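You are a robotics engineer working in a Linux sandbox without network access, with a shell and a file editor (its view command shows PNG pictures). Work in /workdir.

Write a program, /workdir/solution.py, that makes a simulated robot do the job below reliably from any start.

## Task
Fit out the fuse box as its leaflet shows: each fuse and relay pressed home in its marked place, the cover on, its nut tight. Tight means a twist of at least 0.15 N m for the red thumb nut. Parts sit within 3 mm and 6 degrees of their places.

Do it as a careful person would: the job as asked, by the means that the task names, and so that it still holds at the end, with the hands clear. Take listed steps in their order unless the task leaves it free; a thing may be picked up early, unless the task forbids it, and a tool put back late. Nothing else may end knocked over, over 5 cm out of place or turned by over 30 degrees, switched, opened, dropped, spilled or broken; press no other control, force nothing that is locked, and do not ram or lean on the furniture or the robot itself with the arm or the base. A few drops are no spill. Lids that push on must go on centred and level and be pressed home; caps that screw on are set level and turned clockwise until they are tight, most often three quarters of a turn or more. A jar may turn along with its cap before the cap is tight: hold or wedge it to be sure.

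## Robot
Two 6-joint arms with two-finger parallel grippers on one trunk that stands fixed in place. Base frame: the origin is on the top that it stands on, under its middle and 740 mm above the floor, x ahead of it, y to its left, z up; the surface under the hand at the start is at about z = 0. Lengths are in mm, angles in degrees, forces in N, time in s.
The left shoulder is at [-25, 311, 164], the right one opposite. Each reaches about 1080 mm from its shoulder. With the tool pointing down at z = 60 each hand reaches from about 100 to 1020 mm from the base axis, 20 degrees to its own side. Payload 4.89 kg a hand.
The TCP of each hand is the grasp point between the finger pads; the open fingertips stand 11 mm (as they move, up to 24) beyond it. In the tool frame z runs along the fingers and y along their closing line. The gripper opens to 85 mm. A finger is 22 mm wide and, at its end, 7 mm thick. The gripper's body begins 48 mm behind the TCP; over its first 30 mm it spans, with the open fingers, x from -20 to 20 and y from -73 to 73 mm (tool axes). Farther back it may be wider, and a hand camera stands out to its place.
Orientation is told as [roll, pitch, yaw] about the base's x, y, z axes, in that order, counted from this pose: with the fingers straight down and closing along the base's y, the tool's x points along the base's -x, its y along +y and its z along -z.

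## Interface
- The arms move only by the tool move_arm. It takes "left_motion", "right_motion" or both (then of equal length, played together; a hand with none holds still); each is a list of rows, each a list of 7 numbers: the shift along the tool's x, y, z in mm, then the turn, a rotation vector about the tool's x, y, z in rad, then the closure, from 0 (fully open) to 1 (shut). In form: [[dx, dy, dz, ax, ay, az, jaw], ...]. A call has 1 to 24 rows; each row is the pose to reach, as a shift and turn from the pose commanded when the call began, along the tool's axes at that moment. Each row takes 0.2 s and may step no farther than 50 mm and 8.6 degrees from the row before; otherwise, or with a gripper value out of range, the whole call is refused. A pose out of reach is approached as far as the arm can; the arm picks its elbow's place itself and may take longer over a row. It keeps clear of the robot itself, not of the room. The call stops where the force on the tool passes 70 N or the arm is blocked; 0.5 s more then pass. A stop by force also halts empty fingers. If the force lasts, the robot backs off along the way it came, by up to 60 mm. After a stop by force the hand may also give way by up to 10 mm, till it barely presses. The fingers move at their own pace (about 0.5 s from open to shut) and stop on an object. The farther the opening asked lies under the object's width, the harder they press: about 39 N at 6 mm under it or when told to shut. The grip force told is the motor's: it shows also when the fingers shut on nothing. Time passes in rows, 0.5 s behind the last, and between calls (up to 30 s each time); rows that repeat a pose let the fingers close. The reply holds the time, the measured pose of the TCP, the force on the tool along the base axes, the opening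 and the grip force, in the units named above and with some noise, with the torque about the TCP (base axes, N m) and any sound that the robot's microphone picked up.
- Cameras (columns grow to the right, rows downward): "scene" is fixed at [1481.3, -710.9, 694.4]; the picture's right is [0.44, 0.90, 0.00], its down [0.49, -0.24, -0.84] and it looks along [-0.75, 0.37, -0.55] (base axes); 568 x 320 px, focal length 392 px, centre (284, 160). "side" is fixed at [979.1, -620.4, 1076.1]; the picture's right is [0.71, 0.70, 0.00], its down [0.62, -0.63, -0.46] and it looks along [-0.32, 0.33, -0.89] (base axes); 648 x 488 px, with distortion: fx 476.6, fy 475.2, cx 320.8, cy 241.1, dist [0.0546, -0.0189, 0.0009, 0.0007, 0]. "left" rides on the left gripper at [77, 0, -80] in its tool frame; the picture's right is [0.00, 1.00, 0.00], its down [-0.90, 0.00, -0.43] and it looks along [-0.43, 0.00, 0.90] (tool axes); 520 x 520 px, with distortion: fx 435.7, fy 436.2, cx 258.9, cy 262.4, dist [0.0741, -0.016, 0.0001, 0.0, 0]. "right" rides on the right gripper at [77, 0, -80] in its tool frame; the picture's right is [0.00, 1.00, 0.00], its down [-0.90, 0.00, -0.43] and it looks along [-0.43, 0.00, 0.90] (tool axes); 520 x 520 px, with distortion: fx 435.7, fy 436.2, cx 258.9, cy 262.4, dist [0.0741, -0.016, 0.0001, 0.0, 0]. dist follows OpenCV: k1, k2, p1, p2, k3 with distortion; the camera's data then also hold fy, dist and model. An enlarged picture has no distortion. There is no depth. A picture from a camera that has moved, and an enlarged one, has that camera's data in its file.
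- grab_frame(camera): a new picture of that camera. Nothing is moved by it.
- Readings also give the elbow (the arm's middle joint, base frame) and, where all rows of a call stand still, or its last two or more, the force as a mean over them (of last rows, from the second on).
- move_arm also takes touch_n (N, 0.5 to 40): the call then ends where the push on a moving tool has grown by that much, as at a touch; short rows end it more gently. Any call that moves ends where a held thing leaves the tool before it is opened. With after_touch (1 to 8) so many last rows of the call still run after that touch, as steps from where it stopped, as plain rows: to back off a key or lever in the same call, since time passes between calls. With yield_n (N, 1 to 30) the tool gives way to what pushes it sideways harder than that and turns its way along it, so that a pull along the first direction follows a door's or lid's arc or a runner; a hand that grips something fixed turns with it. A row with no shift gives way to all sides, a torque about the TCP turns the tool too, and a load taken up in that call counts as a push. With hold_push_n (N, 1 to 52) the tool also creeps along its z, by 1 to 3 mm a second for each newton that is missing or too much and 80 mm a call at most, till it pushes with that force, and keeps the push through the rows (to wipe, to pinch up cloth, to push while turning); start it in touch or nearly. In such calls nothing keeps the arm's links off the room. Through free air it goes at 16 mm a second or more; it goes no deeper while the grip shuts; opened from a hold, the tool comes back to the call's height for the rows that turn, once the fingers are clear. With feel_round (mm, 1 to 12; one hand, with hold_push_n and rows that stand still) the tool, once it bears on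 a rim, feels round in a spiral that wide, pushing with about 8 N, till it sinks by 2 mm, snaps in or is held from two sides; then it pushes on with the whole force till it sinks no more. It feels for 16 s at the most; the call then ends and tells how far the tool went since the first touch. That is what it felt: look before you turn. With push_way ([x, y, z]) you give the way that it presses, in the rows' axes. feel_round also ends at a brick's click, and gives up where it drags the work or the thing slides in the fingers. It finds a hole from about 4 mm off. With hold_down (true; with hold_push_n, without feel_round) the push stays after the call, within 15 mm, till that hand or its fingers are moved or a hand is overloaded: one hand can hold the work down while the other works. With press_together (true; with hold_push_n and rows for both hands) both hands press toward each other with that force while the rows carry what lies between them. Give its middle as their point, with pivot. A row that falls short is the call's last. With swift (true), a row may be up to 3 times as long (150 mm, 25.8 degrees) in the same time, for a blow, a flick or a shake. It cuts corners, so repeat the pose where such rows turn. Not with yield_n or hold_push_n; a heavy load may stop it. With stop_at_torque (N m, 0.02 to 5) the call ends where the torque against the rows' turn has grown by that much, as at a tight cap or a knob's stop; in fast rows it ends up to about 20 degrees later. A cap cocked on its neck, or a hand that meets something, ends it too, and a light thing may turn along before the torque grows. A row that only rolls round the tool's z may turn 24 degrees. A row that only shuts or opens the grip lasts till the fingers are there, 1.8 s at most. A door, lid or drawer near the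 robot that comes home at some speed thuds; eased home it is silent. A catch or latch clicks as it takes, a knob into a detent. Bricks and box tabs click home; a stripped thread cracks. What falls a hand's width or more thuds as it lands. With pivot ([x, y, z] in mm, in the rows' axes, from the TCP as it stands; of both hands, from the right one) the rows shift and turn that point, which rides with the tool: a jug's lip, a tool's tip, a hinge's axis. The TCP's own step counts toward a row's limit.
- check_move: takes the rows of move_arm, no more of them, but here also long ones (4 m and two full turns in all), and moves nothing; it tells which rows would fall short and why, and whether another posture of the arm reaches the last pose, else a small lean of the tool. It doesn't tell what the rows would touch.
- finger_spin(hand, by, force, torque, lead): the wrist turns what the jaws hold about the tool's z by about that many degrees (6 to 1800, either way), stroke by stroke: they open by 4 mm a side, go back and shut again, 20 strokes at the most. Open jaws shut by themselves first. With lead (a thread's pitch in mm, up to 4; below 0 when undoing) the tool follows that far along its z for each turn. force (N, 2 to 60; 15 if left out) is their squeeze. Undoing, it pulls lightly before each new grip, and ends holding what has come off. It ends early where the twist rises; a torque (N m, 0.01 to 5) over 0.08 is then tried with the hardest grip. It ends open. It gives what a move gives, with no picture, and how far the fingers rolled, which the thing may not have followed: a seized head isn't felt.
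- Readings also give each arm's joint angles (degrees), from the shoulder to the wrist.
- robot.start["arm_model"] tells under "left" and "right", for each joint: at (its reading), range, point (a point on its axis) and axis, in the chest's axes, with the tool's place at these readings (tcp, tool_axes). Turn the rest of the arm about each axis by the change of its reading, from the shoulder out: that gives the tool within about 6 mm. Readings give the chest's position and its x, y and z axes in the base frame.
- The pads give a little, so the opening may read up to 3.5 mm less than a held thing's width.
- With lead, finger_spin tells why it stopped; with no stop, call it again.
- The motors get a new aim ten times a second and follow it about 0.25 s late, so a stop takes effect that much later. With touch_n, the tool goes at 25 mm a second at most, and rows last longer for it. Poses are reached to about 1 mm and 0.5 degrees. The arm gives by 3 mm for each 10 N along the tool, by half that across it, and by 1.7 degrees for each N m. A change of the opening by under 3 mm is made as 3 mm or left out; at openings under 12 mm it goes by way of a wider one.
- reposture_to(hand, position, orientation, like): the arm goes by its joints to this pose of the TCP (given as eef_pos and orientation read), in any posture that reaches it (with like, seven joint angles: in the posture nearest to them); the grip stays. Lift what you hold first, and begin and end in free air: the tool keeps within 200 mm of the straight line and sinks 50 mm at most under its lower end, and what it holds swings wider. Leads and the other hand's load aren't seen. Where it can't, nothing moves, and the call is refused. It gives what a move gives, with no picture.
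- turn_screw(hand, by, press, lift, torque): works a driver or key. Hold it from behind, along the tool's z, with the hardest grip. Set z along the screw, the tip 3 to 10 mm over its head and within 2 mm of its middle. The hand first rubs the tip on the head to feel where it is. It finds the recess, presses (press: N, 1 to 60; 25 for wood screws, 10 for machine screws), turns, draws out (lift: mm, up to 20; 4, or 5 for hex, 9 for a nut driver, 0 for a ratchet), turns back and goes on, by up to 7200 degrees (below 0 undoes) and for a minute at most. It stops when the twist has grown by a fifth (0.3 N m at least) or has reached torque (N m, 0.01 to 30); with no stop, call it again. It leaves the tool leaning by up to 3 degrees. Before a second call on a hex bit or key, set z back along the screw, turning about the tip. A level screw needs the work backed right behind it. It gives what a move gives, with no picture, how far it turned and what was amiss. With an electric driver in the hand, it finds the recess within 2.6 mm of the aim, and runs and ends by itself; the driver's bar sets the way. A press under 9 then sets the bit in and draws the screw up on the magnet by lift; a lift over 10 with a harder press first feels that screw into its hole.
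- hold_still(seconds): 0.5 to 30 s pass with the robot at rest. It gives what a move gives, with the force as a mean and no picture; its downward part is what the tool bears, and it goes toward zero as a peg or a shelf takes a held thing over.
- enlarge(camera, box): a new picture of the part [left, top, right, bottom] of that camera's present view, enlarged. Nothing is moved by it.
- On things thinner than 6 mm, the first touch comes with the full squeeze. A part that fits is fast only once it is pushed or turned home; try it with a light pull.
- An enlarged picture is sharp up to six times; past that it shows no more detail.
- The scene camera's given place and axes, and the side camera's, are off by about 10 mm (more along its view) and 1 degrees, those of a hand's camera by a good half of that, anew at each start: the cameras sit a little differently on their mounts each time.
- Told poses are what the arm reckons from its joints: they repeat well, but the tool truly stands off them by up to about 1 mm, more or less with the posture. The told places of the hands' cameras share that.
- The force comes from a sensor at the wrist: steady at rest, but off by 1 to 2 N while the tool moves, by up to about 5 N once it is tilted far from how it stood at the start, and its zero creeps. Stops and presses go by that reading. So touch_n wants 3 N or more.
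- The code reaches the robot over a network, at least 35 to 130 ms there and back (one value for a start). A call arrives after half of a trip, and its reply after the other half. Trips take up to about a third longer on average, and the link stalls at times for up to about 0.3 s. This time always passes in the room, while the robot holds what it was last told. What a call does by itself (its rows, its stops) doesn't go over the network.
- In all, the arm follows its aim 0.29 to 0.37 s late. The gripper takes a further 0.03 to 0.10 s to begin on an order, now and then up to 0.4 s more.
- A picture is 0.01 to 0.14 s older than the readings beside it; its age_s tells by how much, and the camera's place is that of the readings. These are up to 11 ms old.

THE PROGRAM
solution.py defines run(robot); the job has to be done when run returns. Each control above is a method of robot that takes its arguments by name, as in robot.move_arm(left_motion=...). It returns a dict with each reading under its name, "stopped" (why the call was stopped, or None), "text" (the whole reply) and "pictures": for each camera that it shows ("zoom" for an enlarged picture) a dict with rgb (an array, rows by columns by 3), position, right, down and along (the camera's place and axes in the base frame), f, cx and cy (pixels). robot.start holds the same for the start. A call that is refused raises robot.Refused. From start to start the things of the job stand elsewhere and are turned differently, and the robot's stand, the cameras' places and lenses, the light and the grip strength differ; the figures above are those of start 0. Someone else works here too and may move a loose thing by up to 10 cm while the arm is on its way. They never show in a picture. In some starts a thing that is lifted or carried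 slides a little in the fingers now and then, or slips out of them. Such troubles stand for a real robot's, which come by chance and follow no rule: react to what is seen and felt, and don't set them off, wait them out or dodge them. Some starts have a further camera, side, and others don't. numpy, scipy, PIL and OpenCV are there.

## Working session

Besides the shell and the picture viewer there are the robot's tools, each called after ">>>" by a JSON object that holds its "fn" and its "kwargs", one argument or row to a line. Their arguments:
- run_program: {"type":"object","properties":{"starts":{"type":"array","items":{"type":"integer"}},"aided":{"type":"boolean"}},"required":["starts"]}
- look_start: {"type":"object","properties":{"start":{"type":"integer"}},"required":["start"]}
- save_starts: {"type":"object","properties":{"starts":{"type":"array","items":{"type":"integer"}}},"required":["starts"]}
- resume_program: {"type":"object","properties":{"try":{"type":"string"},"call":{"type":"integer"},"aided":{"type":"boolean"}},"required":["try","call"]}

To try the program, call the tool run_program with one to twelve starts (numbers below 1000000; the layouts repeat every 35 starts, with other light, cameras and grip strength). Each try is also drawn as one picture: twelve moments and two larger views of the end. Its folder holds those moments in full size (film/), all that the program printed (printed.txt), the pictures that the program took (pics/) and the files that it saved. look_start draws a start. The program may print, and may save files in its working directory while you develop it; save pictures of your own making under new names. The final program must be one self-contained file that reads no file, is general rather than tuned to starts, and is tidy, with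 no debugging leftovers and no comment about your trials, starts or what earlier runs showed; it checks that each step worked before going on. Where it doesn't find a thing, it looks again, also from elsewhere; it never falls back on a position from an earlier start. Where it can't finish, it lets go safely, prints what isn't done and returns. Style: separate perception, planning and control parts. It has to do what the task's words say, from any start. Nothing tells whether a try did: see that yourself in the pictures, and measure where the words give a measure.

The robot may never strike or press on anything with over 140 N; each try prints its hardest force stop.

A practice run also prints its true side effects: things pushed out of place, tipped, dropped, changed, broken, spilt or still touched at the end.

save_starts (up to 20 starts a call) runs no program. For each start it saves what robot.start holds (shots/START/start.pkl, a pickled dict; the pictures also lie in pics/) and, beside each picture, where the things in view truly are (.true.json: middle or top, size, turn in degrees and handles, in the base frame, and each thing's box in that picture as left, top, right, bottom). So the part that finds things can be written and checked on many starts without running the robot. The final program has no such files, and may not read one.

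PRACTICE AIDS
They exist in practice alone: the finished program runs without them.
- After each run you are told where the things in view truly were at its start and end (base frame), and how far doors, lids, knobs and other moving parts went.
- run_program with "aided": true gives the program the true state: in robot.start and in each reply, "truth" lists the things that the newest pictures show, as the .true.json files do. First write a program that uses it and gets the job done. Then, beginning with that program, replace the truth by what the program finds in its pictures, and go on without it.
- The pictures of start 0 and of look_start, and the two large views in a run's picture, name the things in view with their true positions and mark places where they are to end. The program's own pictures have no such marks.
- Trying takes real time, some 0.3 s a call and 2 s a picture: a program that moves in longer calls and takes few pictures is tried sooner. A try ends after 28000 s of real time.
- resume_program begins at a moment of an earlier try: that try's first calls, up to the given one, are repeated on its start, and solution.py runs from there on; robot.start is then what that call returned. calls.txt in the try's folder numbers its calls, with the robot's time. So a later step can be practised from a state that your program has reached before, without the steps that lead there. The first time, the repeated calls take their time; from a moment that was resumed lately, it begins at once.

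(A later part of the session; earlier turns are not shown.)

>>> {"fn": "run_program", "kwargs": {
  "starts": [105,106,107,108,109,110,111,112,113,114,115,116],
  "aided": false
}}

```text
start 105: the program ran to its end; ended at 1079 s after 477 calls; force stops 0; side effects: none; picture: runs/029_start105/film.png
truly, at the start (base frame, mm): fuse block middle [856.0, -236.0, 47.0], turned 4.0 degrees; clear fuse cover middle [1066.0, -268.0, 34.0], turned 83.0 degrees; large yellow fuse middle [503.0, -317.0, 4.0], turned -162.0 degrees; large green fuse middle [686.0, -455.0, 4.0], turned -6.0 degrees; large orange fuse middle [807.0, -448.0, 4.0], turned 119.0 degrees; large red fuse middle [562.0, -429.0, 4.0], turned 11.0 degrees; large blue fuse middle [486.0, -423.0, 4.0], turned 154.0 degrees; large white fuse middle [874.0, -419.0, 4.0], turned 102.0 degrees; black relay middle [564.0, -216.0, 14.0], turned -90.0 degrees; grey relay middle [736.0, -441.0, 14.0], turned 80.0 degrees; red thumb nut middle [1000.0, -430.0, 8.0], turned 145.0 degrees; model boat leaflet middle [519.0, 30.0, 133.0], turned -90.0 degrees; fuse stand middle [648.0, -315.0, 9.0], turned 0.0 degrees; model water can middle [325.0, -403.0, 25.0], turned -90.0 degrees; cabin roof middle [372.0, 30.0, 21.0], turned -90.0 degrees; roof rest middle [372.0, 30.0, 6.0], turned -90.0 degrees
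truly, at the end (base frame, mm): fuse block middle [855.0, -236.0, 47.0], turned 4.0 degrees; clear fuse cover middle [856.0, -235.0, 48.0], turned 4.0 degrees; large yellow fuse middle [789.0, -265.0, 39.0], turned 4.0 degrees; large green fuse middle [816.0, -263.0, 39.0], turned 4.0 degrees; large orange fuse middle [843.0, -261.0, 39.0], turned 4.0 degrees; large red fuse middle [870.0, -259.0, 39.0], turned 4.0 degrees; large blue fuse middle [897.0, -257.0, 39.0], turned -176.0 degrees; large white fuse middle [924.0, -256.0, 39.0], turned 4.0 degrees; black relay middle [814.0, -217.0, 42.0], turned 4.0 degrees; grey relay middle [893.0, -211.0, 42.0], turned 4.0 degrees; red thumb nut middle [855.0, -236.0, 88.0], turned 146.0 degrees; fuse stand middle [648.0, -315.0, 9.0], turned 0.0 degrees; model boat leaflet middle [519.0, 30.0, 133.0], turned -90.0 degrees; model water can middle [325.0, -403.0, 25.0], turned -90.0 degrees

start 106: the program ran to its end; ended at 898 s after 374 calls; force stops 0; side effects: none; picture: runs/029_start106/film.png
truly, at the start (base frame, mm): fuse block middle [857.0, -221.0, 47.0], turned 1.0 degrees; clear fuse cover middle [941.0, -386.0, 34.0], turned -168.0 degrees; large yellow fuse middle [538.0, -219.0, 4.0], turned -95.0 degrees; large green fuse middle [635.0, -491.0, 4.0], turned -58.0 degrees; large orange fuse middle [776.0, -439.0, 4.0], turned 25.0 degrees; large red fuse middle [552.0, -365.0, 4.0], turned -101.0 degrees; large blue fuse middle [786.0, -385.0, 4.0], turned -65.0 degrees; large white fuse middle [502.0, -292.0, 4.0], turned 96.0 degrees; black relay middle [620.0, -270.0, 26.0], turned 0.0 degrees; grey relay middle [541.0, -439.0, 14.0], turned -90.0 degrees; red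 thumb nut middle [1081.0, -410.0, 8.0], turned -142.0 degrees; model boat leaflet middle [519.0, 30.0, 133.0], turned -90.0 degrees; cabin roof middle [372.0, 30.0, 21.0], turned -90.0 degrees; roof rest middle [372.0, 30.0, 6.0], turned -90.0 degrees; model water can middle [325.0, -403.0, 25.0], turned -90.0 degrees; fuse stand middle [648.0, -315.0, 9.0], turned 0.0 degrees
truly, at the end (base frame, mm): fuse block middle [855.0, -220.0, 47.0], turned 1.0 degrees; clear fuse cover middle [856.0, -221.0, 48.0], turned -179.0 degrees; large yellow fuse middle [788.0, -246.0, 39.0], turned 1.0 degrees; large green fuse middle [815.0, -245.0, 39.0], turned 1.0 degrees; large orange fuse middle [842.0, -245.0, 39.0], turned -179.0 degrees; large red fuse middle [869.0, -243.0, 39.0], turned -179.0 degrees; large blue fuse middle [896.0, -243.0, 39.0], turned 1.0 degrees; large white fuse middle [923.0, -242.0, 39.0], turned 1.0 degrees; black relay middle [815.0, -200.0, 42.0], turned 1.0 degrees; grey relay middle [895.0, -197.0, 42.0], turned 1.0 degrees; red thumb nut middle [855.0, -220.0, 88.0], turned -171.0 degrees; fuse stand middle [648.0, -315.0, 9.0], turned 0.0 degrees; model boat leaflet middle [519.0, 30.0, 133.0], turned -90.0 degrees; red cabin middle [340.0, 330.0, 21.0], turned -90.0 degrees; model water can middle [325.0, -403.0, 25.0], turned -90.0 degrees

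start 107: the program ran to its end; ended at 931 s after 392 calls; force stops 0; side effects: none; picture: runs/029_start107/film.png
truly, at the start (base frame, mm): fuse block middle [856.0, -226.0, 47.0], turned -4.0 degrees; clear fuse cover middle [1077.0, -277.0, 34.0], turned 86.0 degrees; large yellow fuse middle [743.0, -350.0, 4.0], turned -159.0 degrees; large green fuse middle [546.0, -361.0, 4.0], turned 39.0 degrees; large orange fuse middle [811.0, -334.0, 4.0], turned 99.0 degrees; large red fuse middle [567.0, -423.0, 4.0], turned -83.0 degrees; large blue fuse middle [735.0, -445.0, 4.0], turned 72.0 degrees; large white fuse middle [505.0, -284.0, 4.0], turned 88.0 degrees; black relay middle [799.0, -406.0, 14.0], turned -177.0 degrees; grey relay middle [883.0, -382.0, 14.0], turned 68.0 degrees; red thumb nut middle [871.0, -454.0, 8.0], turned 152.0 degrees; model boat leaflet middle [519.0, 30.0, 133.0], turned -90.0 degrees; model water can middle [325.0, -403.0, 25.0], turned -90.0 degrees; mushroom vent middle [325.0, -351.0, 20.0], turned -90.0 degrees; bow board middle [255.0, -403.0, 32.0], turned -90.0 degrees; model chimney middle [325.0, -299.0, 30.0], turned -90.0 degrees
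truly, at the end (base frame, mm): fuse block middle [855.0, -227.0, 47.0], turned -4.0 degrees; clear fuse cover middle [855.0, -226.0, 48.0], turned 176.0 degrees; large yellow fuse middle [786.0, -247.0, 39.0], turned -4.0 degrees; large green fuse middle [813.0, -248.0, 39.0], turned -4.0 degrees; large orange fuse middle [840.0, -250.0, 39.0], turned -4.0 degrees; large red fuse middle [866.0, -252.0, 39.0], turned -4.0 degrees; large blue fuse middle [893.0, -254.0, 39.0], turned -4.0 degrees; large white fuse middle [920.0, -256.0, 39.0], turned -4.0 degrees; black relay middle [816.0, -202.0, 42.0], turned -4.0 degrees; grey relay middle [896.0, -208.0, 42.0], turned -4.0 degrees; red thumb nut middle [855.0, -227.0, 88.0], turned 140.0 degrees; fuse stand middle [648.0, -316.0, 9.0], turned 0.0 degrees; model boat leaflet middle [519.0, 30.0, 133.0], turned -90.0 degrees; red cabin middle [340.0, 330.0, 21.0], turned -90.0 degrees; model water can middle [325.0, -403.0, 25.0], turned -90.0 degrees
truly, parts that move: kitchen scale tare button slides from 0 (shut) to 2 (open) mm: -0 at the start, -0 to -0 on the way, -0 at the end

start 108: the program ran to its end; ended at 1060 s after 452 calls; force stops 0; side effects: none; picture: runs/029_start108/film.png
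truly, at the start (base frame, mm): fuse block middle [860.0, -235.0, 47.0], turned 0.0 degrees; clear fuse cover middle [1085.0, -257.0, 34.0], turned 88.0 degrees; large yellow fuse middle [693.0, -456.0, 4.0], turned 8.0 degrees; large green fuse middle [702.0, -157.0, 4.0], turned -180.0 degrees; large orange fuse middle [577.0, -471.0, 4.0], turned -7.0 degrees; large red fuse middle [898.0, -394.0, 4.0], turned -81.0 degrees; large blue fuse middle [774.0, -342.0, 4.0], turned 74.0 degrees; large white fuse middle [832.0, -368.0, 4.0], turned 62.0 degrees; black relay middle [547.0, -392.0, 14.0], turned -121.0 degrees; grey relay middle [767.0, -420.0, 14.0], turned 166.0 degrees; red thumb nut middle [967.0, -359.0, 8.0], turned -5.0 degrees; model boat leaflet middle [519.0, 30.0, 133.0], turned -90.0 degrees; cabin roof middle [372.0, 30.0, 21.0], turned -90.0 degrees; roof rest middle [372.0, 30.0, 6.0], turned -90.0 degrees; model hull middle [255.0, 30.0, 26.0], turned -90.0 degrees; mushroom vent middle [325.0, -247.0, 20.0], turned -90.0 degrees
truly, at the end (base frame, mm): fuse block middle [859.0, -235.0, 47.0], turned 0.0 degrees; clear fuse cover middle [859.0, -236.0, 48.0], turned 180.0 degrees; large yellow fuse middle [791.0, -258.0, 39.0], turned 0.0 degrees; large green fuse middle [818.0, -259.0, 39.0], turned 0.0 degrees; large orange fuse middle [845.0, -259.0, 39.0], turned 180.0 degrees; large red fuse middle [872.0, -259.0, 39.0], turned 180.0 degrees; large blue fuse middle [899.0, -258.0, 39.0], turned 0.0 degrees; large white fuse middle [926.0, -259.0, 39.0], turned 0.0 degrees; black relay middle [819.0, -212.0, 42.0], turned 0.0 degrees; grey relay middle [899.0, -212.0, 42.0], turned 0.0 degrees; red thumb nut middle [859.0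, -235.0, 88.0], turned -27.0 degrees; fuse stand middle [648.0, -315.0, 9.0], turned 0.0 degrees; model boat leaflet middle [519.0, 30.0, 133.0], turned -90.0 degrees; red cabin middle [340.0, 330.0, 21.0], turned -90.0 degrees; model water can middle [325.0, -403.0, 25.0], turned -90.0 degrees

start 109: the program ran to its end; ended at 1065 s after 462 calls; force stops 0; side effects: none; picture: runs/029_start109/film.png
truly, at the start (base frame, mm): fuse block middle [860.0, -235.0, 47.0], turned 0.0 degrees; clear fuse cover middle [1087.0, -286.0, 34.0], turned 88.0 degrees; large yellow fuse middle [891.0, -376.0, 4.0], turned -67.0 degrees; large green fuse middle [794.0, -463.0, 4.0], turned 80.0 degrees; large orange fuse middle [563.0, -465.0, 4.0], turned 72.0 degrees; large red fuse middle [734.0, -414.0, 4.0], turned -179.0 degrees; large blue fuse middle [772.0, -336.0, 4.0], turned 63.0 degrees; large white fuse middle [969.0, -434.0, 4.0], turned -122.0 degrees; black relay middle [543.0, -355.0, 14.0], turned 125.0 degrees; grey relay middle [841.0, -444.0, 14.0], turned 90.0 degrees; red thumb nut middle [916.0, -428.0, 8.0], turned 90.0 degrees; model boat leaflet middle [519.0, 30.0, 133.0], turned -90.0 degrees; model water can middle [325.0, -403.0, 25.0], turned -90.0 degrees; cabin roof middle [372.0, 30.0, 21.0], turned -90.0 degrees; roof rest middle [372.0, 30.0, 6.0], turned -90.0 degrees; mushroom vent middle [325.0, -351.0, 20.0], turned -90.0 degrees
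truly, at the end (base frame, mm): fuse block middle [859.0, -235.0, 47.0], turned 0.0 degrees; clear fuse cover middle [859.0, -234.0, 48.0], turned 180.0 degrees; large yellow fuse middle [792.0, -259.0, 39.0], turned 0.0 degrees; large green fuse middle [819.0, -259.0, 39.0], turned 180.0 degrees; large orange fuse middle [846.0, -259.0, 39.0], turned 180.0 degrees; large red fuse middle [873.0, -259.0, 39.0], turned 0.0 degrees; large blue fuse middle [900.0, -259.0, 39.0], turned 0.0 degrees; large white fuse middle [927.0, -259.0, 39.0], turned 0.0 degrees; black relay middle [819.0, -213.0, 42.0], turned 0.0 degrees; grey relay middle [899.0, -213.0, 42.0], turned 0.0 degrees; red thumb nut middle [859.0, -235.0, 88.0], turned 80.0 degrees; fuse stand middle [648.0, -315.0, 9.0], turned 0.0 degrees; model boat leaflet middle [519.0, 30.0, 133.0], turned -90.0 degrees; red cabin middle [340.0, 330.0, 21.0], turned -90.0 degrees; model water can middle [325.0, -403.0, 25.0], turned -90.0 degrees
truly, parts that move: kitchen scale tare button slides from 0 (shut) to 2 (open) mm: -0 at the start, -0 to -0 on the way, -0 at the end

start 110: the program ran to its end; ended at 1057 s after 456 calls; force stops 0; side effects: none; picture: runs/029_start110/film.png
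truly, at the start (base frame, mm): fuse block middle [890.0, -302.0, 47.0], turned -73.0 degrees; clear fuse cover middle [1073.0, -308.0, 34.0], turned 95.0 degrees; large yellow fuse middle [564.0, -441.0, 4.0], turned 114.0 degrees; large green fuse middle [743.0, -444.0, 4.0], turned -166.0 degrees; large orange fuse middle [532.0, -260.0, 4.0], turned -52.0 degrees; large red fuse middle [738.0, -294.0, 4.0], turned -125.0 degrees; large blue fuse middle [466.0, -323.0, 4.0], turned -100.0 degrees; large white fuse middle [751.0, -368.0, 4.0], turned -1.0 degrees; black relay middle [740.0, -185.0, 14.0], turned 171.0 degrees; grey relay middle [674.0, -462.0, 14.0], turned 107.0 degrees; red thumb nut middle [1101.0, -440.0, 8.0], turned 152.0 degrees; model boat leaflet middle [519.0, 30.0, 133.0], turned -90.0 degrees; model water can middle [325.0, -403.0, 25.0], turned -90.0 degrees; cabin roof middle [372.0, 30.0, 21.0], turned -90.0 degrees; bow board middle [255.0, -403.0, 32.0], turned -90.0 degrees; mushroom vent middle [325.0, -351.0, 20.0], turned -90.0 degrees
truly, at the end (base frame, mm): fuse block middle [889.0, -301.0, 47.0], turned -73.0 degrees; clear fuse cover middle [890.0, -300.0, 48.0], turned 107.0 degrees; large yellow fuse middle [847.0, -244.0, 39.0], turned -73.0 degrees; large green fuse middle [855.0, -270.0, 39.0], turned -73.0 degrees; large orange fuse middle [863.0, -295.0, 39.0], turned -73.0 degrees; large red fuse middle [870.0, -321.0, 39.0], turned -73.0 degrees; large blue fuse middle [878.0, -347.0, 39.0], turned -73.0 degrees; large white fuse middle [886.0, -373.0, 39.0], turned -73.0 degrees; black relay middle [899.0, -257.0, 42.0], turned -73.0 degrees; grey relay middle [922.0, -333.0, 42.0], turned -73.0 degrees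; red thumb nut middle [889.0, -301.0, 88.0], turned 150.0 degrees; fuse stand middle [649.0, -315.0, 9.0], turned 0.0 degrees; model boat leaflet middle [519.0, 30.0, 133.0], turned -90.0 degrees; model water can middle [325.0, -403.0, 25.0], turned -90.0 degrees

start 111: the program ran to its end; ended at 1067 s after 454 calls; force stops 0; side effects: none; picture: runs/029_start111/film.png
truly, at the start (base frame, mm): fuse block middle [860.0, -235.0, 47.0], turned 0.0 degrees; clear fuse cover middle [1086.0, -339.0, 34.0], turned 95.0 degrees; large yellow fuse middle [724.0, -244.0, 9.0], turned 172.0 degrees; large green fuse middle [832.0, -358.0, 4.0], turned 68.0 degrees; large orange fuse middle [658.0, -168.0, 4.0], turned 150.0 degrees; large red fuse middle [496.0, -304.0, 4.0], turned -53.0 degrees; large blue fuse middle [514.0, -397.0, 4.0], turned -73.0 degrees; large white fuse middle [737.0, -352.0, 4.0], turned 41.0 degrees; black relay middle [854.0, -416.0, 14.0], turned -176.0 degrees; grey relay middle [767.0, -434.0, 14.0], turned -43.0 degrees; red thumb nut middle [933.0, -386.0, 8.0], turned 169.0 degrees; model boat leaflet middle [519.0, 30.0, 133.0], turned -90.0 degrees; model water can middle [325.0, -403.0, 25.0], turned -90.0 degrees; mushroom vent middle [325.0, -351.0, 20.0], turned -90.0 degrees; cabin roof middle [372.0, 30.0, 21.0], turned -90.0 degrees; model chimney middle [325.0, -299.0, 30.0], turned -90.0 degrees
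truly, at the end (base frame, mm): fuse block middle [854.0, -236.0, 47.0], turned 0.0 degrees; clear fuse cover middle [855.0, -237.0, 48.0], turned 180.0 degrees; large yellow fuse middle [787.0, -260.0, 39.0], turned 0.0 degrees; large green fuse middle [814.0, -260.0, 39.0], turned 0.0 degrees; large orange fuse middle [841.0, -260.0, 39.0], turned 180.0 degrees; large red fuse middle [868.0, -260.0, 39.0], turned 180.0 degrees; large blue fuse middle [895.0, -260.0, 39.0], turned 0.0 degrees; large white fuse middle [922.0, -261.0, 39.0], turned 0.0 degrees; black relay middle [814.0, -214.0, 42.0], turned 0.0 degrees; grey relay middle [894.0, -214.0, 42.0], turned 0.0 degrees; red thumb nut middle [854.0, -236.0, 88.0], turned 153.0 degrees; fuse stand middle [648.0, -315.0, 9.0], turned 0.0 degrees; model boat leaflet middle [519.0, 30.0, 133.0], turned -90.0 degrees; model water can middle [325.0, -403.0, 25.0], turned -90.0 degrees

start 112: the program ran to its end; ended at 981 s after 420 calls; force stops 0; side effects: none; picture: runs/029_start112/film.png
truly, at the start (base frame, mm): fuse block middle [813.0, -288.0, 47.0], turned -6.0 degrees; clear fuse cover middle [1032.0, -316.0, 34.0], turned 87.0 degrees; large yellow fuse middle [880.0, -446.0, 4.0], turned 170.0 degrees; large green fuse middle [794.0, -427.0, 4.0], turned -5.0 degrees; large orange fuse middle [508.0, -510.0, 4.0], turned 47.0 degrees; large red fuse middle [759.0, -494.0, 4.0], turned 11.0 degrees; large blue fuse middle [446.0, -381.0, 4.0], turned -96.0 degrees; large white fuse middle [821.0, -483.0, 4.0], turned 117.0 degrees; black relay middle [495.0, -314.0, 14.0], turned 9.0 degrees; grey relay middle [707.0, -419.0, 14.0], turned 55.0 degrees; red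 thumb nut middle [1066.0, -465.0, 8.0], turned 22.0 degrees; model boat leaflet middle [469.0, -20.0, 133.0], turned -90.0 degrees; model water can middle [275.0, -453.0, 25.0], turned -90.0 degrees; fuse stand middle [598.0, -365.0, 9.0], turned 0.0 degrees; cabin roof middle [322.0, -20.0, 21.0], turned -90.0 degrees; roof rest middle [322.0, -20.0, 6.0], turned -90.0 degrees
truly, at the end (base frame, mm): fuse block middle [812.0, -288.0, 47.0], turned -6.0 degrees; clear fuse cover middle [813.0, -289.0, 48.0], turned 174.0 degrees; large yellow fuse middle [742.0, -305.0, 39.0], turned -6.0 degrees; large green fuse middle [769.0, -308.0, 39.0], turned -6.0 degrees; large orange fuse middle [796.0, -311.0, 39.0], turned -6.0 degrees; large red fuse middle [823.0, -314.0, 39.0], turned -6.0 degrees; large blue fuse middle [850.0, -317.0, 39.0], turned -6.0 degrees; large white fuse middle [877.0, -320.0, 39.0], turned -6.0 degrees; black relay middle [775.0, -262.0, 42.0], turned -6.0 degrees; grey relay middle [854.0, -270.0, 42.0], turned -6.0 degrees; red thumb nut middle [812.0, -288.0, 88.0], turned -18.0 degrees; fuse stand middle [598.0, -365.0, 9.0], turned 0.0 degrees; red cabin middle [290.0, 280.0, 21.0], turned -90.0 degrees; fuse box leaflet middle [820.0, -82.0, 133.0], turned 1.0 degrees; model boat leaflet middle [469.0, -20.0, 133.0], turned -90.0 degrees

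start 113: the program ran to its end; ended at 1009 s after 418 calls; force stops 0; side effects: none; picture: runs/029_start113/film.png
truly, at the start (base frame, mm): fuse block middle [864.0, -282.0, 47.0], turned -1.0 degrees; clear fuse cover middle [1081.0, -298.0, 34.0], turned 85.0 degrees; large yellow fuse middle [745.0, -498.0, 4.0], turned 45.0 degrees; large green fuse middle [1004.0, -451.0, 4.0], turned -73.0 degrees; large orange fuse middle [484.0, -419.0, 4.0], turned 33.0 degrees; large red fuse middle [485.0, -306.0, 4.0], turned -135.0 degrees; large blue fuse middle [553.0, -357.0, 4.0], turned 58.0 degrees; large white fuse middle [556.0, -297.0, 4.0], turned 14.0 degrees; black relay middle [825.0, -408.0, 14.0], turned 30.0 degrees; grey relay middle [692.0, -209.0, 14.0], turned 161.0 degrees; red thumb nut middle [878.0, -468.0, 8.0], turned 174.0 degrees; model boat leaflet middle [519.0, -20.0, 133.0], turned -90.0 degrees; cabin roof middle [372.0, -20.0, 21.0], turned -90.0 degrees; roof rest middle [372.0, -20.0, 6.0], turned -90.0 degrees; model water can middle [325.0, -453.0, 25.0], turned -90.0 degrees; fuse stand middle [648.0, -365.0, 9.0], turned 0.0 degrees
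truly, at the end (base frame, mm): fuse block middle [863.0, -282.0, 47.0], turned -1.0 degrees; clear fuse cover middle [863.0, -281.0, 48.0], turned -1.0 degrees; large yellow fuse middle [795.0, -305.0, 39.0], turned -1.0 degrees; large green fuse middle [822.0, -305.0, 39.0], turned -1.0 degrees; large orange fuse middle [849.0, -306.0, 39.0], turned -1.0 degrees; large red fuse middle [876.0, -306.0, 39.0], turned -1.0 degrees; large blue fuse middle [903.0, -306.0, 39.0], turned -1.0 degrees; large white fuse middle [930.0, -307.0, 39.0], turned -1.0 degrees; black relay middle [823.0, -259.0, 42.0], turned -1.0 degrees; grey relay middle [903.0, -260.0, 42.0], turned -1.0 degrees; red thumb nut middle [863.0, -282.0, 88.0], turned 150.0 degrees; fuse stand middle [648.0, -365.0, 9.0], turned 0.0 degrees; red cabin middle [340.0, 280.0, 21.0], turned -90.0 degrees; model water can middle [325.0, -453.0, 25.0], turned -90.0 degrees; model chimney middle [325.0, -349.0, 30.0], turned -90.0 degrees; mushroom vent middle [325.0, -401.0, 20.0], turned -90.0 degrees
truly, parts that move: kitchen scale tare button slides from 0 (shut) to 2 (open) mm: -0 at the start, -0 to -0 on the way, -0 at the end

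start 114: the program ran to its end; ended at 1020 s after 451 calls; force stops 0; side effects: none; picture: runs/029_start114/film.png
truly, at the start (base frame, mm): fuse block middle [874.0, -242.0, 47.0], turned -3.0 degrees; clear fuse cover middle [1086.0, -282.0, 34.0], turned 89.0 degrees; large yellow fuse middle [797.0, -446.0, 4.0], turned -46.0 degrees; large green fuse middle [520.0, -375.0, 4.0], turned -129.0 degrees; large orange fuse middle [859.0, -459.0, 4.0], turned -27.0 degrees; large red fuse middle [860.0, -356.0, 4.0], turned 162.0 degrees; large blue fuse middle [990.0, -423.0, 4.0], turned 9.0 degrees; large white fuse middle [968.0, -376.0, 4.0], turned -91.0 degrees; black relay middle [500.0, -295.0, 14.0], turned 50.0 degrees; grey relay middle [780.0, -381.0, 14.0], turned -178.0 degrees; red thumb nut middle [881.0, -408.0, 8.0], turned -177.0 degrees; model boat leaflet middle [519.0, 30.0, 133.0], turned -90.0 degrees; cabin roof middle [372.0, 30.0, 21.0], turned -90.0 degrees; roof rest middle [372.0, 30.0, 6.0], turned -90.0 degrees; model hull middle [255.0, 30.0, 26.0], turned -90.0 degrees; model water can middle [325.0, -403.0, 25.0], turned -90.0 degrees
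truly, at the end (base frame, mm): fuse block middle [873.0, -242.0, 47.0], turned -3.0 degrees; clear fuse cover middle [874.0, -241.0, 48.0], turned 177.0 degrees; large yellow fuse middle [805.0, -262.0, 39.0], turned -3.0 degrees; large green fuse middle [832.0, -263.0, 39.0], turned -3.0 degrees; large orange fuse middle [859.0, -265.0, 39.0], turned -3.0 degrees; large red fuse middle [886.0, -266.0, 39.0], turned -3.0 degrees; large blue fuse middle [913.0, -267.0, 39.0], turned -3.0 degrees; large white fuse middle [940.0, -268.0, 39.0], turned -3.0 degrees; black relay middle [834.0, -217.0, 42.0], turned -3.0 degrees; grey relay middle [914.0, -222.0, 42.0], turned -3.0 degrees; red thumb nut middle [873.0, -242.0, 88.0], turned 171.0 degrees; fuse stand middle [648.0, -314.0, 9.0], turned 0.0 degrees; model boat leaflet middle [519.0, 30.0, 133.0], turned -90.0 degrees; model water can middle [325.0, -403.0, 25.0], turned -90.0 degrees
truly, parts that move: kitchen scale tare button slides from 0 (shut) to 2 (open) mm: -0 at the start, -0 to -0 on the way, -0 at the end

start 115: the program ran to its end; ended at 955 s after 408 calls; force stops 0; side effects: none; picture: runs/029_start115/film.png
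truly, at the start (base frame, mm): fuse block middle [843.0, -235.0, 47.0], turned 0.0 degrees; clear fuse cover middle [1058.0, -331.0, 34.0], turned 83.0 degrees; large yellow fuse middle [665.0, -165.0, 4.0], turned -161.0 degrees; large green fuse middle [946.0, -436.0, 4.0], turned -61.0 degrees; large orange fuse middle [927.0, -369.0, 4.0], turned 27.0 degrees; large red fuse middle [766.0, -454.0, 4.0], turned -165.0 degrees; large blue fuse middle [826.0, -444.0, 4.0], turned 74.0 degrees; large white fuse middle [525.0, -243.0, 4.0], turned -131.0 degrees; black relay middle [753.0, -398.0, 14.0], turned 157.0 degrees; grey relay middle [539.0, -341.0, 14.0], turned -60.0 degrees; red thumb nut middle [846.0, -372.0, 8.0], turned 162.0 degrees; model boat leaflet middle [519.0, 30.0, 133.0], turned -90.0 degrees; model water can middle [325.0, -403.0, 25.0], turned -90.0 degrees; cabin roof middle [372.0, 30.0, 21.0], turned -90.0 degrees; roof rest middle [372.0, 30.0, 6.0], turned -90.0 degrees; mushroom vent middle [325.0, -351.0, 20.0], turned -90.0 degrees
truly, at the end (base frame, mm): fuse block middle [843.0, -235.0, 47.0], turned 0.0 degrees; clear fuse cover middle [843.0, -234.0, 48.0], turned 180.0 degrees; large yellow fuse middle [775.0, -259.0, 39.0], turned 0.0 degrees; large green fuse middle [802.0, -259.0, 39.0], turned 0.0 degrees; large orange fuse middle [829.0, -259.0, 39.0], turned 0.0 degrees; large red fuse middle [856.0, -259.0, 39.0], turned 180.0 degrees; large blue fuse middle [883.0, -259.0, 39.0], turned 0.0 degrees; large white fuse middle [910.0, -259.0, 39.0], turned 0.0 degrees; black relay middle [803.0, -213.0, 42.0], turned 0.0 degrees; grey relay middle [883.0, -213.0, 42.0], turned 0.0 degrees; red thumb nut middle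 [843.0, -235.0, 89.0], turned 58.0 degrees; fuse stand middle [648.0, -315.0, 9.0], turned 0.0 degrees; model boat leaflet middle [519.0, 30.0, 133.0], turned -90.0 degrees; model water can middle [325.0, -403.0, 25.0], turned -90.0 degrees
truly, parts that move: kitchen scale tare button slides from 0 (shut) to 2 (open) mm: -0 at the start, -0 to -0 on the way, -0 at the end

start 116: the program ran to its end; ended at 981 s after 413 calls; force stops 0; side effects: none; picture: runs/029_start116/film.png
truly, at the start (base frame, mm): fuse block middle [873.0, -236.0, 47.0], turned -2.0 degrees; clear fuse cover middle [1067.0, -260.0, 34.0], turned 91.0 degrees; large yellow fuse middle [513.0, -322.0, 4.0], turned 106.0 degrees; large green fuse middle [540.0, -410.0, 4.0], turned 40.0 degrees; large orange fuse middle [907.0, -429.0, 4.0], turned 8.0 degrees; large red fuse middle [819.0, -356.0, 4.0], turned -43.0 degrees; large blue fuse middle [755.0, -410.0, 4.0], turned 155.0 degrees; large white fuse middle [838.0, -464.0, 4.0], turned -153.0 degrees; black relay middle [760.0, -356.0, 14.0], turned -79.0 degrees; grey relay middle [959.0, -363.0, 14.0], turned 99.0 degrees; red thumb nut middle [1025.0, -441.0, 8.0], turned 139.0 degrees; model boat leaflet middle [519.0, 30.0, 133.0], turned -90.0 degrees; cabin roof middle [372.0, 30.0, 21.0], turned -90.0 degrees; roof rest middle [372.0, 30.0, 6.0], turned -90.0 degrees; model hull middle [255.0, 30.0, 26.0], turned -90.0 degrees; model water can middle [325.0, -403.0, 25.0], turned -90.0 degrees
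truly, at the end (base frame, mm): fuse block middle [870.0, -238.0, 47.0], turned -2.0 degrees; clear fuse cover middle [871.0, -237.0, 48.0], turned 178.0 degrees; large yellow fuse middle [802.0, -260.0, 39.0], turned -2.0 degrees; large green fuse middle [829.0, -261.0, 39.0], turned -2.0 degrees; large orange fuse middle [856.0, -262.0, 39.0], turned -2.0 degrees; large red fuse middle [883.0, -262.0, 39.0], turned 178.0 degrees; large blue fuse middle [910.0, -263.0, 39.0], turned -2.0 degrees; large white fuse middle [937.0, -264.0, 39.0], turned -2.0 degrees; black relay middle [831.0, -214.0, 42.0], turned -2.0 degrees; grey relay middle [911.0, -217.0, 42.0], turned -2.0 degrees; red thumb nut middle [870.0, -238.0, 88.0], turned 120.0 degrees; fuse stand middle [648.0, -315.0, 9.0], turned 0.0 degrees; model boat leaflet middle [519.0, 30.0, 133.0], turned -90.0 degrees; red cabin middle [340.0, 330.0, 21.0], turned -90.0 degrees; model water can middle [325.0, -403.0, 25.0], turned -90.0 degrees
truly, parts that move: kitchen scale tare button slides from 0 (shut) to 2 (open) mm: -0 at the start, -0 to -0 on the way, -0 at the end
```

```bash
cd /workdir && for d in runs/029_*; do echo "== $d printed: $(cat $d/printed.txt | wc -c)"; grep -i "finger_spin" $d/calls.txt | tail -4 | cut -c1-330; done | head -70; head -5 runs/029_start115/calls.txt | cut -c1-250; ls runs/029_start115 runs/029_start115/pics | head -20
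```

```text
== runs/029_start105 printed: 0
472 952.7 s finger_spin
473 1003.3 s finger_spin
474 1053.3 s finger_spin
475 1073.9 s finger_spin
== runs/029_start106 printed: 0
369 770.4 s finger_spin
370 821.3 s finger_spin
371 872.6 s finger_spin
372 893.8 s finger_spin
== runs/029_start107 printed: 0
387 804.8 s finger_spin
388 854.5 s finger_spin
389 904.6 s finger_spin
390 926.8 s finger_spin
== runs/029_start108 printed: 0
447 931.3 s finger_spin
448 982.4 s finger_spin
449 1033.8 s finger_spin
450 1055.5 s finger_spin
== runs/029_start109 printed: 0
457 937.5 s finger_spin
458 988.1 s finger_spin
459 1038.9 s finger_spin
460 1059.8 s finger_spin
== runs/029_start110 printed: 0
451 927.1 s finger_spin
452 978.8 s finger_spin
453 1030.4 s finger_spin
454 1051.8 s finger_spin
== runs/029_start111 printed: 0
449 935.1 s finger_spin
450 986.7 s finger_spin
451 1039.3 s finger_spin
452 1061.9 s finger_spin
== runs/029_start112 printed: 0
415 852.1 s finger_spin
416 903.8 s finger_spin
417 955.9 s finger_spin
418 976.9 s finger_spin
== runs/029_start113 printed: 0
413 879.9 s finger_spin
414 931.4 s finger_spin
415 981.9 s finger_spin
416 1004.0 s finger_spin
== runs/029_start114 printed: 0
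446 898.0 s finger_spin
447 946.3 s finger_spin
448 995.5 s finger_spin
449 1015.1 s finger_spin
== runs/029_start115 printed: 0
404 848.6 s finger_spin
405 901.2 s finger_spin
406 950.2 s finger_spin
== runs/029_start116 printed: 0
408 856.5 s finger_spin
409 905.8 s finger_spin
410 955.3 s finger_spin
411 976.0 s finger_spin
1 2.8 s move_arm
2 4.7 s move_arm
3 6.7 s move_arm
4 6.7 s grab_frame
5 8.8 s move_arm
runs/029_start115:
calls.txt
film
film.png
pics
printed.txt
solution.py

runs/029_start115/pics:
000_left.json
000_left.png
000_right.json
000_right.png
000_scene.json
000_scene.png
000_side.json
000_side.png
005_right.json
005_right.png
007_right.json
```

View /workdir/runs/029_start115/film.png

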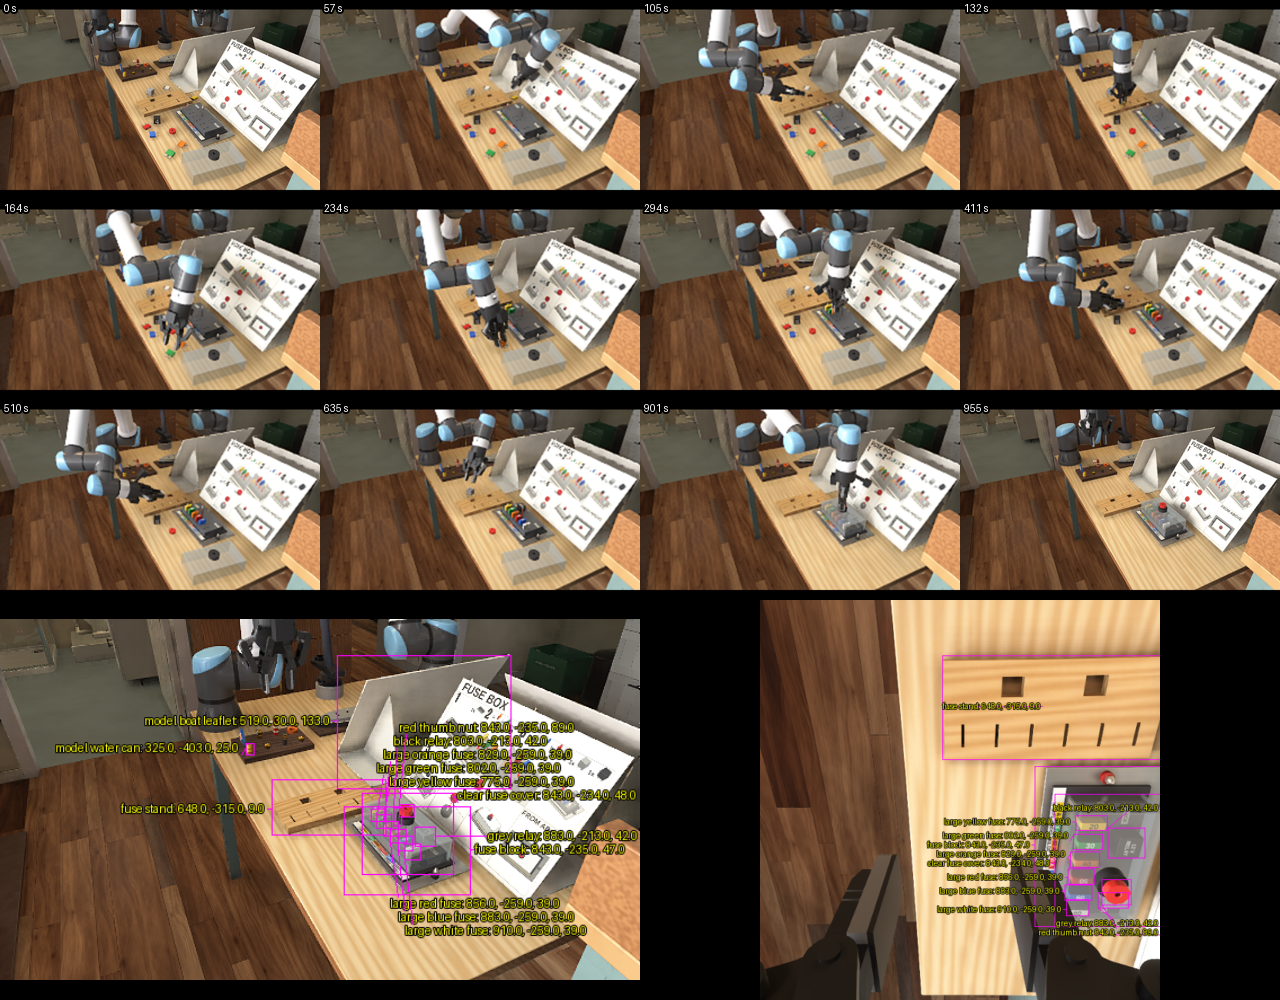

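```bash
cd /workdir && cp solution.py dev/final_v1.py && tail -12 runs/029_start115/calls.txt; grep -h -A0 "finger" runs/028_start{28,31,56}/trace.txt | grep "finger " | cut -c1-420; cat > solution.py <<'P'
def show(tag, r):
    nut = [t for t in r.get("truth") or [] if "nut" in t["name"] or "cover" in t["name"]]
    print(tag, r["t"], r["right_eef_pos"], r["right_orientation"], "F", r["right_wrist_force"], "M", r["right_moment"], "gap", r["right_finger_gap"],
          r.get("fingers rolled"), r["stopped"], r.get("heard"), [(t["name"], t["centre"], t["yaw"], t["tilt"]) for t in nut])

def run(robot):
    show("start", robot.start)
    for torque in (0.25, 0.25, 0.25):
        show("spin", robot.finger_spin(hand="right", by=720, force=20, torque=torque, lead=1.0))
        show("pic", {**robot.hold_still(seconds=0.5), "truth": robot.grab_frame(camera="right").get("truth")})
P
```

```text
397 794.5 s move_arm
398 795.9 s move_arm
399 797.6 s move_arm
400 801.8 s move_arm
401 802.9 s move_arm
402 805.1 s move_arm
403 806.2 s move_arm
404 848.6 s finger_spin
405 901.2 s finger_spin
406 950.2 s finger_spin
407 951.9 s move_arm
408 954.9 s move_arm
    #421 finger {'by': 720, 'force': 20, 'torque': 0.25, 'lead': 1.0} [875.5, -272.1, 106.5] [-0.2, -0.7, -134.2] F [0.9, 0.0, -1.6] gap 41.7  720.0
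    #422 finger {'by': 720, 'force': 20, 'torque': 0.25, 'lead': 1.0} [875.0, -272.9, 105.2] [-0.8, -0.1, -134.0] F [0.7, 0.0, -1.7] gap 41.3  720.0
    #423 finger {'by': 720, 'force': 20, 'torque': 0.25, 'lead': 1.0} [874.7, -272.7, 104.3] [-0.7, -0.2, -133.7] F [1.1, 0.1, -2.0] gap 41.3  720.0
    #424 finger {'by': 720, 'force': 20, 'torque': 0.25, 'lead': 1.0} [874.4, -272.5, 105.0] [0.4, 0.4, 29.6] F [0.6, -0.1, -2.0] gap 41.3 the twist at the wrist rose to the torque asked for 0.0
    #665 finger {'by': 720, 'force': 20, 'torque': 0.25, 'lead': 1.0} [859.8, -235.2, 105.9] [-0.5, 0.5, -131.6] F [-0.1, -0.1, 0.2] gap 40.8  720.0
    #666 finger {'by': 720, 'force': 20, 'torque': 0.25, 'lead': 1.0} [859.8, -235.0, 104.6] [-0.4, 0.3, -131.7] F [0.0, -0.7, 0.5] gap 40.8  720.0
    #667 finger {'by': 720, 'force': 20, 'torque': 0.25, 'lead': 1.0} [860.0, -235.4, 105.0] [0.4, 0.4, -132.0] F [0.1, -0.5, 0.2] gap 40.8  720.0
    #668 finger {'by': 720, 'force': 20, 'torque': 0.25, 'lead': 1.0} [859.4, -234.8, 104.8] [0.0, -0.5, 25.6] F [-0.1, -0.4, -0.2] gap 40.8 the twist at the wrist rose to the torque asked for 9.0
    #471 finger {'by': 720, 'force': 20, 'torque': 0.25, 'lead': 1.0} [877.3, -226.8, 106.6] [0.9, -0.4, -131.2] F [0.4, -1.1, 0.3] gap 41.7  720.0
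    #472 finger {'by': 720, 'force': 20, 'torque': 0.25, 'lead': 1.0} [877.2, -227.0, 105.1] [-0.1, -0.7, -131.4] F [0.3, -0.9, 0.8] gap 41.7  720.0
    #473 finger {'by': 720, 'force': 20, 'torque': 0.25, 'lead': 1.0} [877.0, -227.0, 104.6] [-0.6, -0.3, -131.3] F [0.9, -1.0, 0.7] gap 41.1  720.0
    #474 finger {'by': 720, 'force': 20, 'torque': 0.25, 'lead': 1.0} [877.0, -226.9, 104.7] [0.2, 0.9, 32.9] F [0.7, -1.7, 0.1] gap 41.1 the twist at the wrist rose to the torque asked for 8.0
```

>>> {"fn": "resume_program", "kwargs": {
  "try": "029_start115",
  "call": 405,
  "aided": true
}}

```text
start 115: the program ran to its end; ended at 989 s after 9 calls; force stops 0; side effects: none; picture: runs/030_start115/film.png
truly, at the start (base frame, mm): fuse block middle [843.0, -235.0, 47.0], turned 0.0 degrees; clear fuse cover middle [1058.0, -331.0, 34.0], turned 83.0 degrees; large yellow fuse middle [665.0, -165.0, 4.0], turned -161.0 degrees; large green fuse middle [946.0, -436.0, 4.0], turned -61.0 degrees; large orange fuse middle [927.0, -369.0, 4.0], turned 27.0 degrees; large red fuse middle [766.0, -454.0, 4.0], turned -165.0 degrees; large blue fuse middle [826.0, -444.0, 4.0], turned 74.0 degrees; large white fuse middle [525.0, -243.0, 4.0], turned -131.0 degrees; black relay middle [753.0, -398.0, 14.0], turned 157.0 degrees; grey relay middle [539.0, -341.0, 14.0], turned -60.0 degrees; red thumb nut middle [846.0, -372.0, 8.0], turned 162.0 degrees; model boat leaflet middle [519.0, 30.0, 133.0], turned -90.0 degrees; model water can middle [325.0, -403.0, 25.0], turned -90.0 degrees; cabin roof middle [372.0, 30.0, 21.0], turned -90.0 degrees; roof rest middle [372.0, 30.0, 6.0], turned -90.0 degrees; mushroom vent middle [325.0,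 -351.0, 20.0], turned -90.0 degrees
truly, at the end (base frame, mm): fuse block middle [842.0, -235.0, 47.0], turned 0.0 degrees; clear fuse cover middle [842.0, -234.0, 48.0], turned 180.0 degrees; large yellow fuse middle [775.0, -259.0, 39.0], turned 0.0 degrees; large green fuse middle [802.0, -259.0, 39.0], turned 0.0 degrees; large orange fuse middle [829.0, -259.0, 39.0], turned 0.0 degrees; large red fuse middle [856.0, -259.0, 39.0], turned 180.0 degrees; large blue fuse middle [883.0, -259.0, 39.0], turned 0.0 degrees; large white fuse middle [910.0, -259.0, 39.0], turned 0.0 degrees; black relay middle [802.0, -213.0, 42.0], turned 0.0 degrees; grey relay middle [882.0, -213.0, 42.0], turned 0.0 degrees; red thumb nut middle [842.0, -235.0, 88.0], turned 157.0 degrees; fuse box leaflet middle [870.0, -31.0, 133.0], turned 0.0 degrees; fuse stand middle [648.0, -315.0, 9.0], turned 0.0 degrees; model boat leaflet middle [519.0, 30.0, 133.0], turned -90.0 degrees; diesel filter leaflet middle [890.0, 181.0, 133.0], turned 180.0 degrees
truly, parts that move: kitchen scale tare button slides from 0 (shut) to 2 (open) mm: -0 at the start, -0 to -0 on the way, -0 at the end
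start 901.2 [841.9, -235.5, 104.4] [0.4, 0.6, -131.1] F [0.0, 0.2, -1.3] M [-0.01, -0.01, 0.02] gap 40.9 720.0 None None [('clear fuse cover', [842.0, -234.0, 48.0], 180.0, 0), ('red thumb nut', [843.0, -235.0, 90.0], -176.0, 0)]
spin 952.4 [842.6, -235.0, 105.3] [0.9, -0.1, -131.2] F [-0.1, -0.4, -0.4] M [0.07, -0.01, 0.03] gap 40.9 720.0 None None [('clear fuse cover', [842.0, -234.0, 48.0], 180.0, 0), ('red thumb nut', [843.0, -235.0, 89.0], -176.0, 0)]
pic 953.4 [842.6, -235.0, 105.3] [0.9, -0.1, -131.2] F [0.2, -0.5, -0.8] M [0.08, 0.02, 0.02] gap 40.9 None None None [('clear fuse cover', [842.0, -234.0, 48.0], 180.0, 0), ('red thumb nut', [843.0, -235.0, 89.0], -176.0, 0)]
spin 974.5 [842.2, -234.6, 105.3] [-0.4, 0.0, 24.4] F [0.7, -0.5, -1.1] M [0.09, 0.09, 0.0] gap 40.9 7.0 the twist at the wrist rose to the torque asked for None [('clear fuse cover', [842.0, -234.0, 48.0], 180.0, 0), ('red thumb nut', [843.0, -235.0, 88.0], 158.0, 0)]
pic 975.5 [842.3, -234.6, 105.3] [-0.4, -0.1, 24.4] F [0.5, -0.2, -1.0] M [0.04, 0.06, 0.01] gap 40.9 None None None [('clear fuse cover', [842.0, -234.0, 48.0], 180.0, 0), ('red thumb nut', [843.0, -235.0, 88.0], 158.0, 0)]
spin 988.1 [842.2, -234.7, 105.1] [0.0, 0.0, 22.7] F [0.6, -0.1, -1.1] M [0.04, 0.06, 0.03] gap 40.9 0.0 the twist at the wrist rose to the torque asked for None [('clear fuse cover', [842.0, -234.0, 48.0], 180.0, 0), ('red thumb nut', [842.0, -235.0, 88.0], 157.0, 0)]
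pic 989.1 [842.2, -234.7, 105.1] [0.0, 0.0, 22.7] F [0.7, -0.2, -1.0] M [0.07, 0.07, 0.05] gap 40.9 None None None [('clear fuse cover', [842.0, -234.0, 48.0], 180.0, 0), ('red thumb nut', [842.0, -235.0, 88.0], 157.0, 0)]
```

```bash
cd /workdir; cat > solution.py <<'P'
import numpy as np
def show(tag, r, robot):
    nut = [t for t in robot.grab_frame(camera="right").get("truth") or [] if "nut" in t["name"]]
    print(tag, r["t"], r["right_eef_pos"], r["right_orientation"][2], "F", r["right_wrist_force"], "M", r["right_moment"], "gap", r["right_finger_gap"],
          r.get("fingers rolled"), r["stopped"], r.get("heard"), [(t["centre"][2], t["yaw"]) for t in nut])

def run(robot):
    r = robot.start
    def move(dz, gap):
        return robot.move_arm(right_motion=[[0, 0, dz, 0, 0, 0, 1 - gap / 85.3]] * 4)
    show("start", r, robot)
    show("shut here", move(0, 24), robot)
    show("open", move(0, 41), robot)
    show("down 1", move(1, 41), robot)
    show("shut here", move(0, 24), robot)
    show("open", move(0, 41), robot)
    for _ in range(3):
        show("spin low", robot.finger_spin(hand="right", by=150, force=20, torque=0.25, lead=1.0), robot)
    r = move(-5, 41); show("up", r, robot)
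    for torque in (0.1, 0.15, 0.2, 0.25, 0.25, 0.3, 0.35):
        show("spin %.2f" % torque, robot.finger_spin(hand="right", by=500, force=20, torque=torque, lead=1.0), robot)
P
```

```text
(no output)
```

>>> {"fn": "resume_program", "kwargs": {
  "try": "029_start115",
  "call": 405,
  "aided": true
}}

```text
start 115: the program ran to its end; ended at 1084 s after 33 calls; force stops 0; side effects: none; picture: runs/031_start115/film.png
truly, at the start (base frame, mm): fuse block middle [843.0, -235.0, 47.0], turned 0.0 degrees; clear fuse cover middle [1058.0, -331.0, 34.0], turned 83.0 degrees; large yellow fuse middle [665.0, -165.0, 4.0], turned -161.0 degrees; large green fuse middle [946.0, -436.0, 4.0], turned -61.0 degrees; large orange fuse middle [927.0, -369.0, 4.0], turned 27.0 degrees; large red fuse middle [766.0, -454.0, 4.0], turned -165.0 degrees; large blue fuse middle [826.0, -444.0, 4.0], turned 74.0 degrees; large white fuse middle [525.0, -243.0, 4.0], turned -131.0 degrees; black relay middle [753.0, -398.0, 14.0], turned 157.0 degrees; grey relay middle [539.0, -341.0, 14.0], turned -60.0 degrees; red thumb nut middle [846.0, -372.0, 8.0], turned 162.0 degrees; model boat leaflet middle [519.0, 30.0, 133.0], turned -90.0 degrees; model water can middle [325.0, -403.0, 25.0], turned -90.0 degrees; cabin roof middle [372.0, 30.0, 21.0], turned -90.0 degrees; roof rest middle [372.0, 30.0, 6.0], turned -90.0 degrees; mushroom vent middle [325.0, -351.0, 20.0], turned -90.0 degrees
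truly, at the end (base frame, mm): fuse block middle [840.0, -235.0, 47.0], turned 0.0 degrees; clear fuse cover middle [841.0, -234.0, 47.0], turned 180.0 degrees; large yellow fuse middle [773.0, -259.0, 39.0], turned 0.0 degrees; large green fuse middle [800.0, -259.0, 39.0], turned 0.0 degrees; large orange fuse middle [827.0, -259.0, 39.0], turned 0.0 degrees; large red fuse middle [854.0, -258.0, 39.0], turned 180.0 degrees; large blue fuse middle [881.0, -259.0, 39.0], turned 0.0 degrees; large white fuse middle [908.0, -259.0, 39.0], turned 0.0 degrees; black relay middle [800.0, -213.0, 42.0], turned 0.0 degrees; grey relay middle [880.0, -212.0, 42.0], turned 0.0 degrees; red thumb nut middle [840.0, -235.0, 88.0], turned 147.0 degrees; fuse box leaflet middle [870.0, -31.0, 133.0], turned 0.0 degrees; fuse stand middle [648.0, -315.0, 9.0], turned 0.0 degrees; model boat leaflet middle [519.0, 30.0, 133.0], turned -90.0 degrees; diesel filter leaflet middle [890.0, 181.0, 133.0], turned 180.0 degrees; red cabin middle [340.0, 330.0, 21.0], turned -90.0 degrees
start 901.2 [841.9, -235.5, 104.4] -131.1 F [0.0, 0.2, -1.3] M [-0.01, -0.01, 0.02] gap 40.9 720.0 None None [(90.0, -176.0)]
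shut here 903.2 [841.7, -235.3, 104.6] -131.0 F [-3.1, 1.2, -0.3] M [-0.05, 0.02, -0.01] gap 26.7 None None None [(90.0, -176.0)]
open 905.0 [842.4, -236.0, 104.4] -131.0 F [0.1, 0.3, -1.0] M [-0.03, -0.01, 0.01] gap 41.2 None None None [(90.0, -176.0)]
down 1 906.6 [842.5, -235.7, 103.7] -131.0 F [0.2, 0.1, -0.9] M [-0.01, -0.01, 0.02] gap 41.2 None None None [(90.0, -176.0)]
shut here 908.6 [841.8, -235.3, 104.6] -131.0 F [-4.2, 0.7, 1.4] M [0.01, -0.08, 0.0] gap 26.7 None None None [(90.0, -176.0)]
open 910.9 [841.8, -235.3, 104.6] -131.0 F [-0.2, 0.0, -1.2] M [0.01, -0.08, 0.01] gap 41.2 None None None [(90.0, -176.0)]
spin low 934.6 [841.8, -234.8, 104.6] -100.6 F [0.0, 0.1, -0.9] M [0.0, 0.01, 0.0] gap 40.9 150.0 None None [(90.0, 34.0)]
spin low 950.4 [841.5, -234.9, 104.6] -130.4 F [0.4, -0.6, -0.8] M [0.11, 0.03, 0.04] gap 40.9 150.0 None None [(90.0, -116.0)]
spin low 974.1 [841.3, -234.3, 104.5] -100.6 F [0.6, 0.0, -0.4] M [0.02, 0.08, -0.01] gap 40.9 150.0 None None [(89.0, 94.0)]
up 975.7 [841.4, -234.3, 109.6] -100.6 F [0.4, -0.3, -1.2] M [0.07, 0.03, 0.02] gap 40.9 None None None [(89.0, 94.0)]
spin 0.10 1010.8 [841.0, -234.1, 109.3] 36.1 F [0.3, 0.4, -0.7] M [-0.07, 0.03, 0.02] gap 41.2 279.0 the twist at the wrist rose to the torque asked for None [(88.0, 172.0)]
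spin 0.15 1022.8 [840.7, -234.2, 109.4] 34.0 F [0.3, 0.4, -0.4] M [-0.06, 0.03, 0.02] gap 41.2 0.0 the twist at the wrist rose to the torque asked for None [(88.0, 168.0)]
spin 0.20 1035.2 [840.6, -234.3, 109.4] 28.7 F [0.6, 0.0, -0.8] M [0.01, 0.07, 0.02] gap 41.2 0.0 the twist at the wrist rose to the torque asked for None [(88.0, 162.0)]
spin 0.25 1047.7 [840.6, -234.4, 109.6] 23.8 F [0.3, -0.3, -0.9] M [0.05, 0.02, 0.0] gap 41.2 0.0 the twist at the wrist rose to the torque asked for None [(88.0, 158.0)]
spin 0.25 1059.4 [840.6, -234.3, 109.5] 21.8 F [-0.1, 0.8, -0.6] M [-0.11, -0.02, 0.01] gap 41.2 0.0 the twist at the wrist rose to the torque asked for None [(88.0, 156.0)]
spin 0.30 1071.5 [840.6, -234.3, 109.5] 18.9 F [0.0, 0.3, -0.9] M [-0.05, -0.01, 0.01] gap 41.2 0.0 the twist at the wrist rose to the torque asked for None [(88.0, 153.0)]
spin 0.35 1083.6 [840.6, -234.3, 109.5] 13.6 F [-0.3, 0.4, -0.8] M [-0.03, -0.05, 0.0] gap 41.2 0.0 the twist at the wrist rose to the torque asked for None [(88.0, 147.0)]
```

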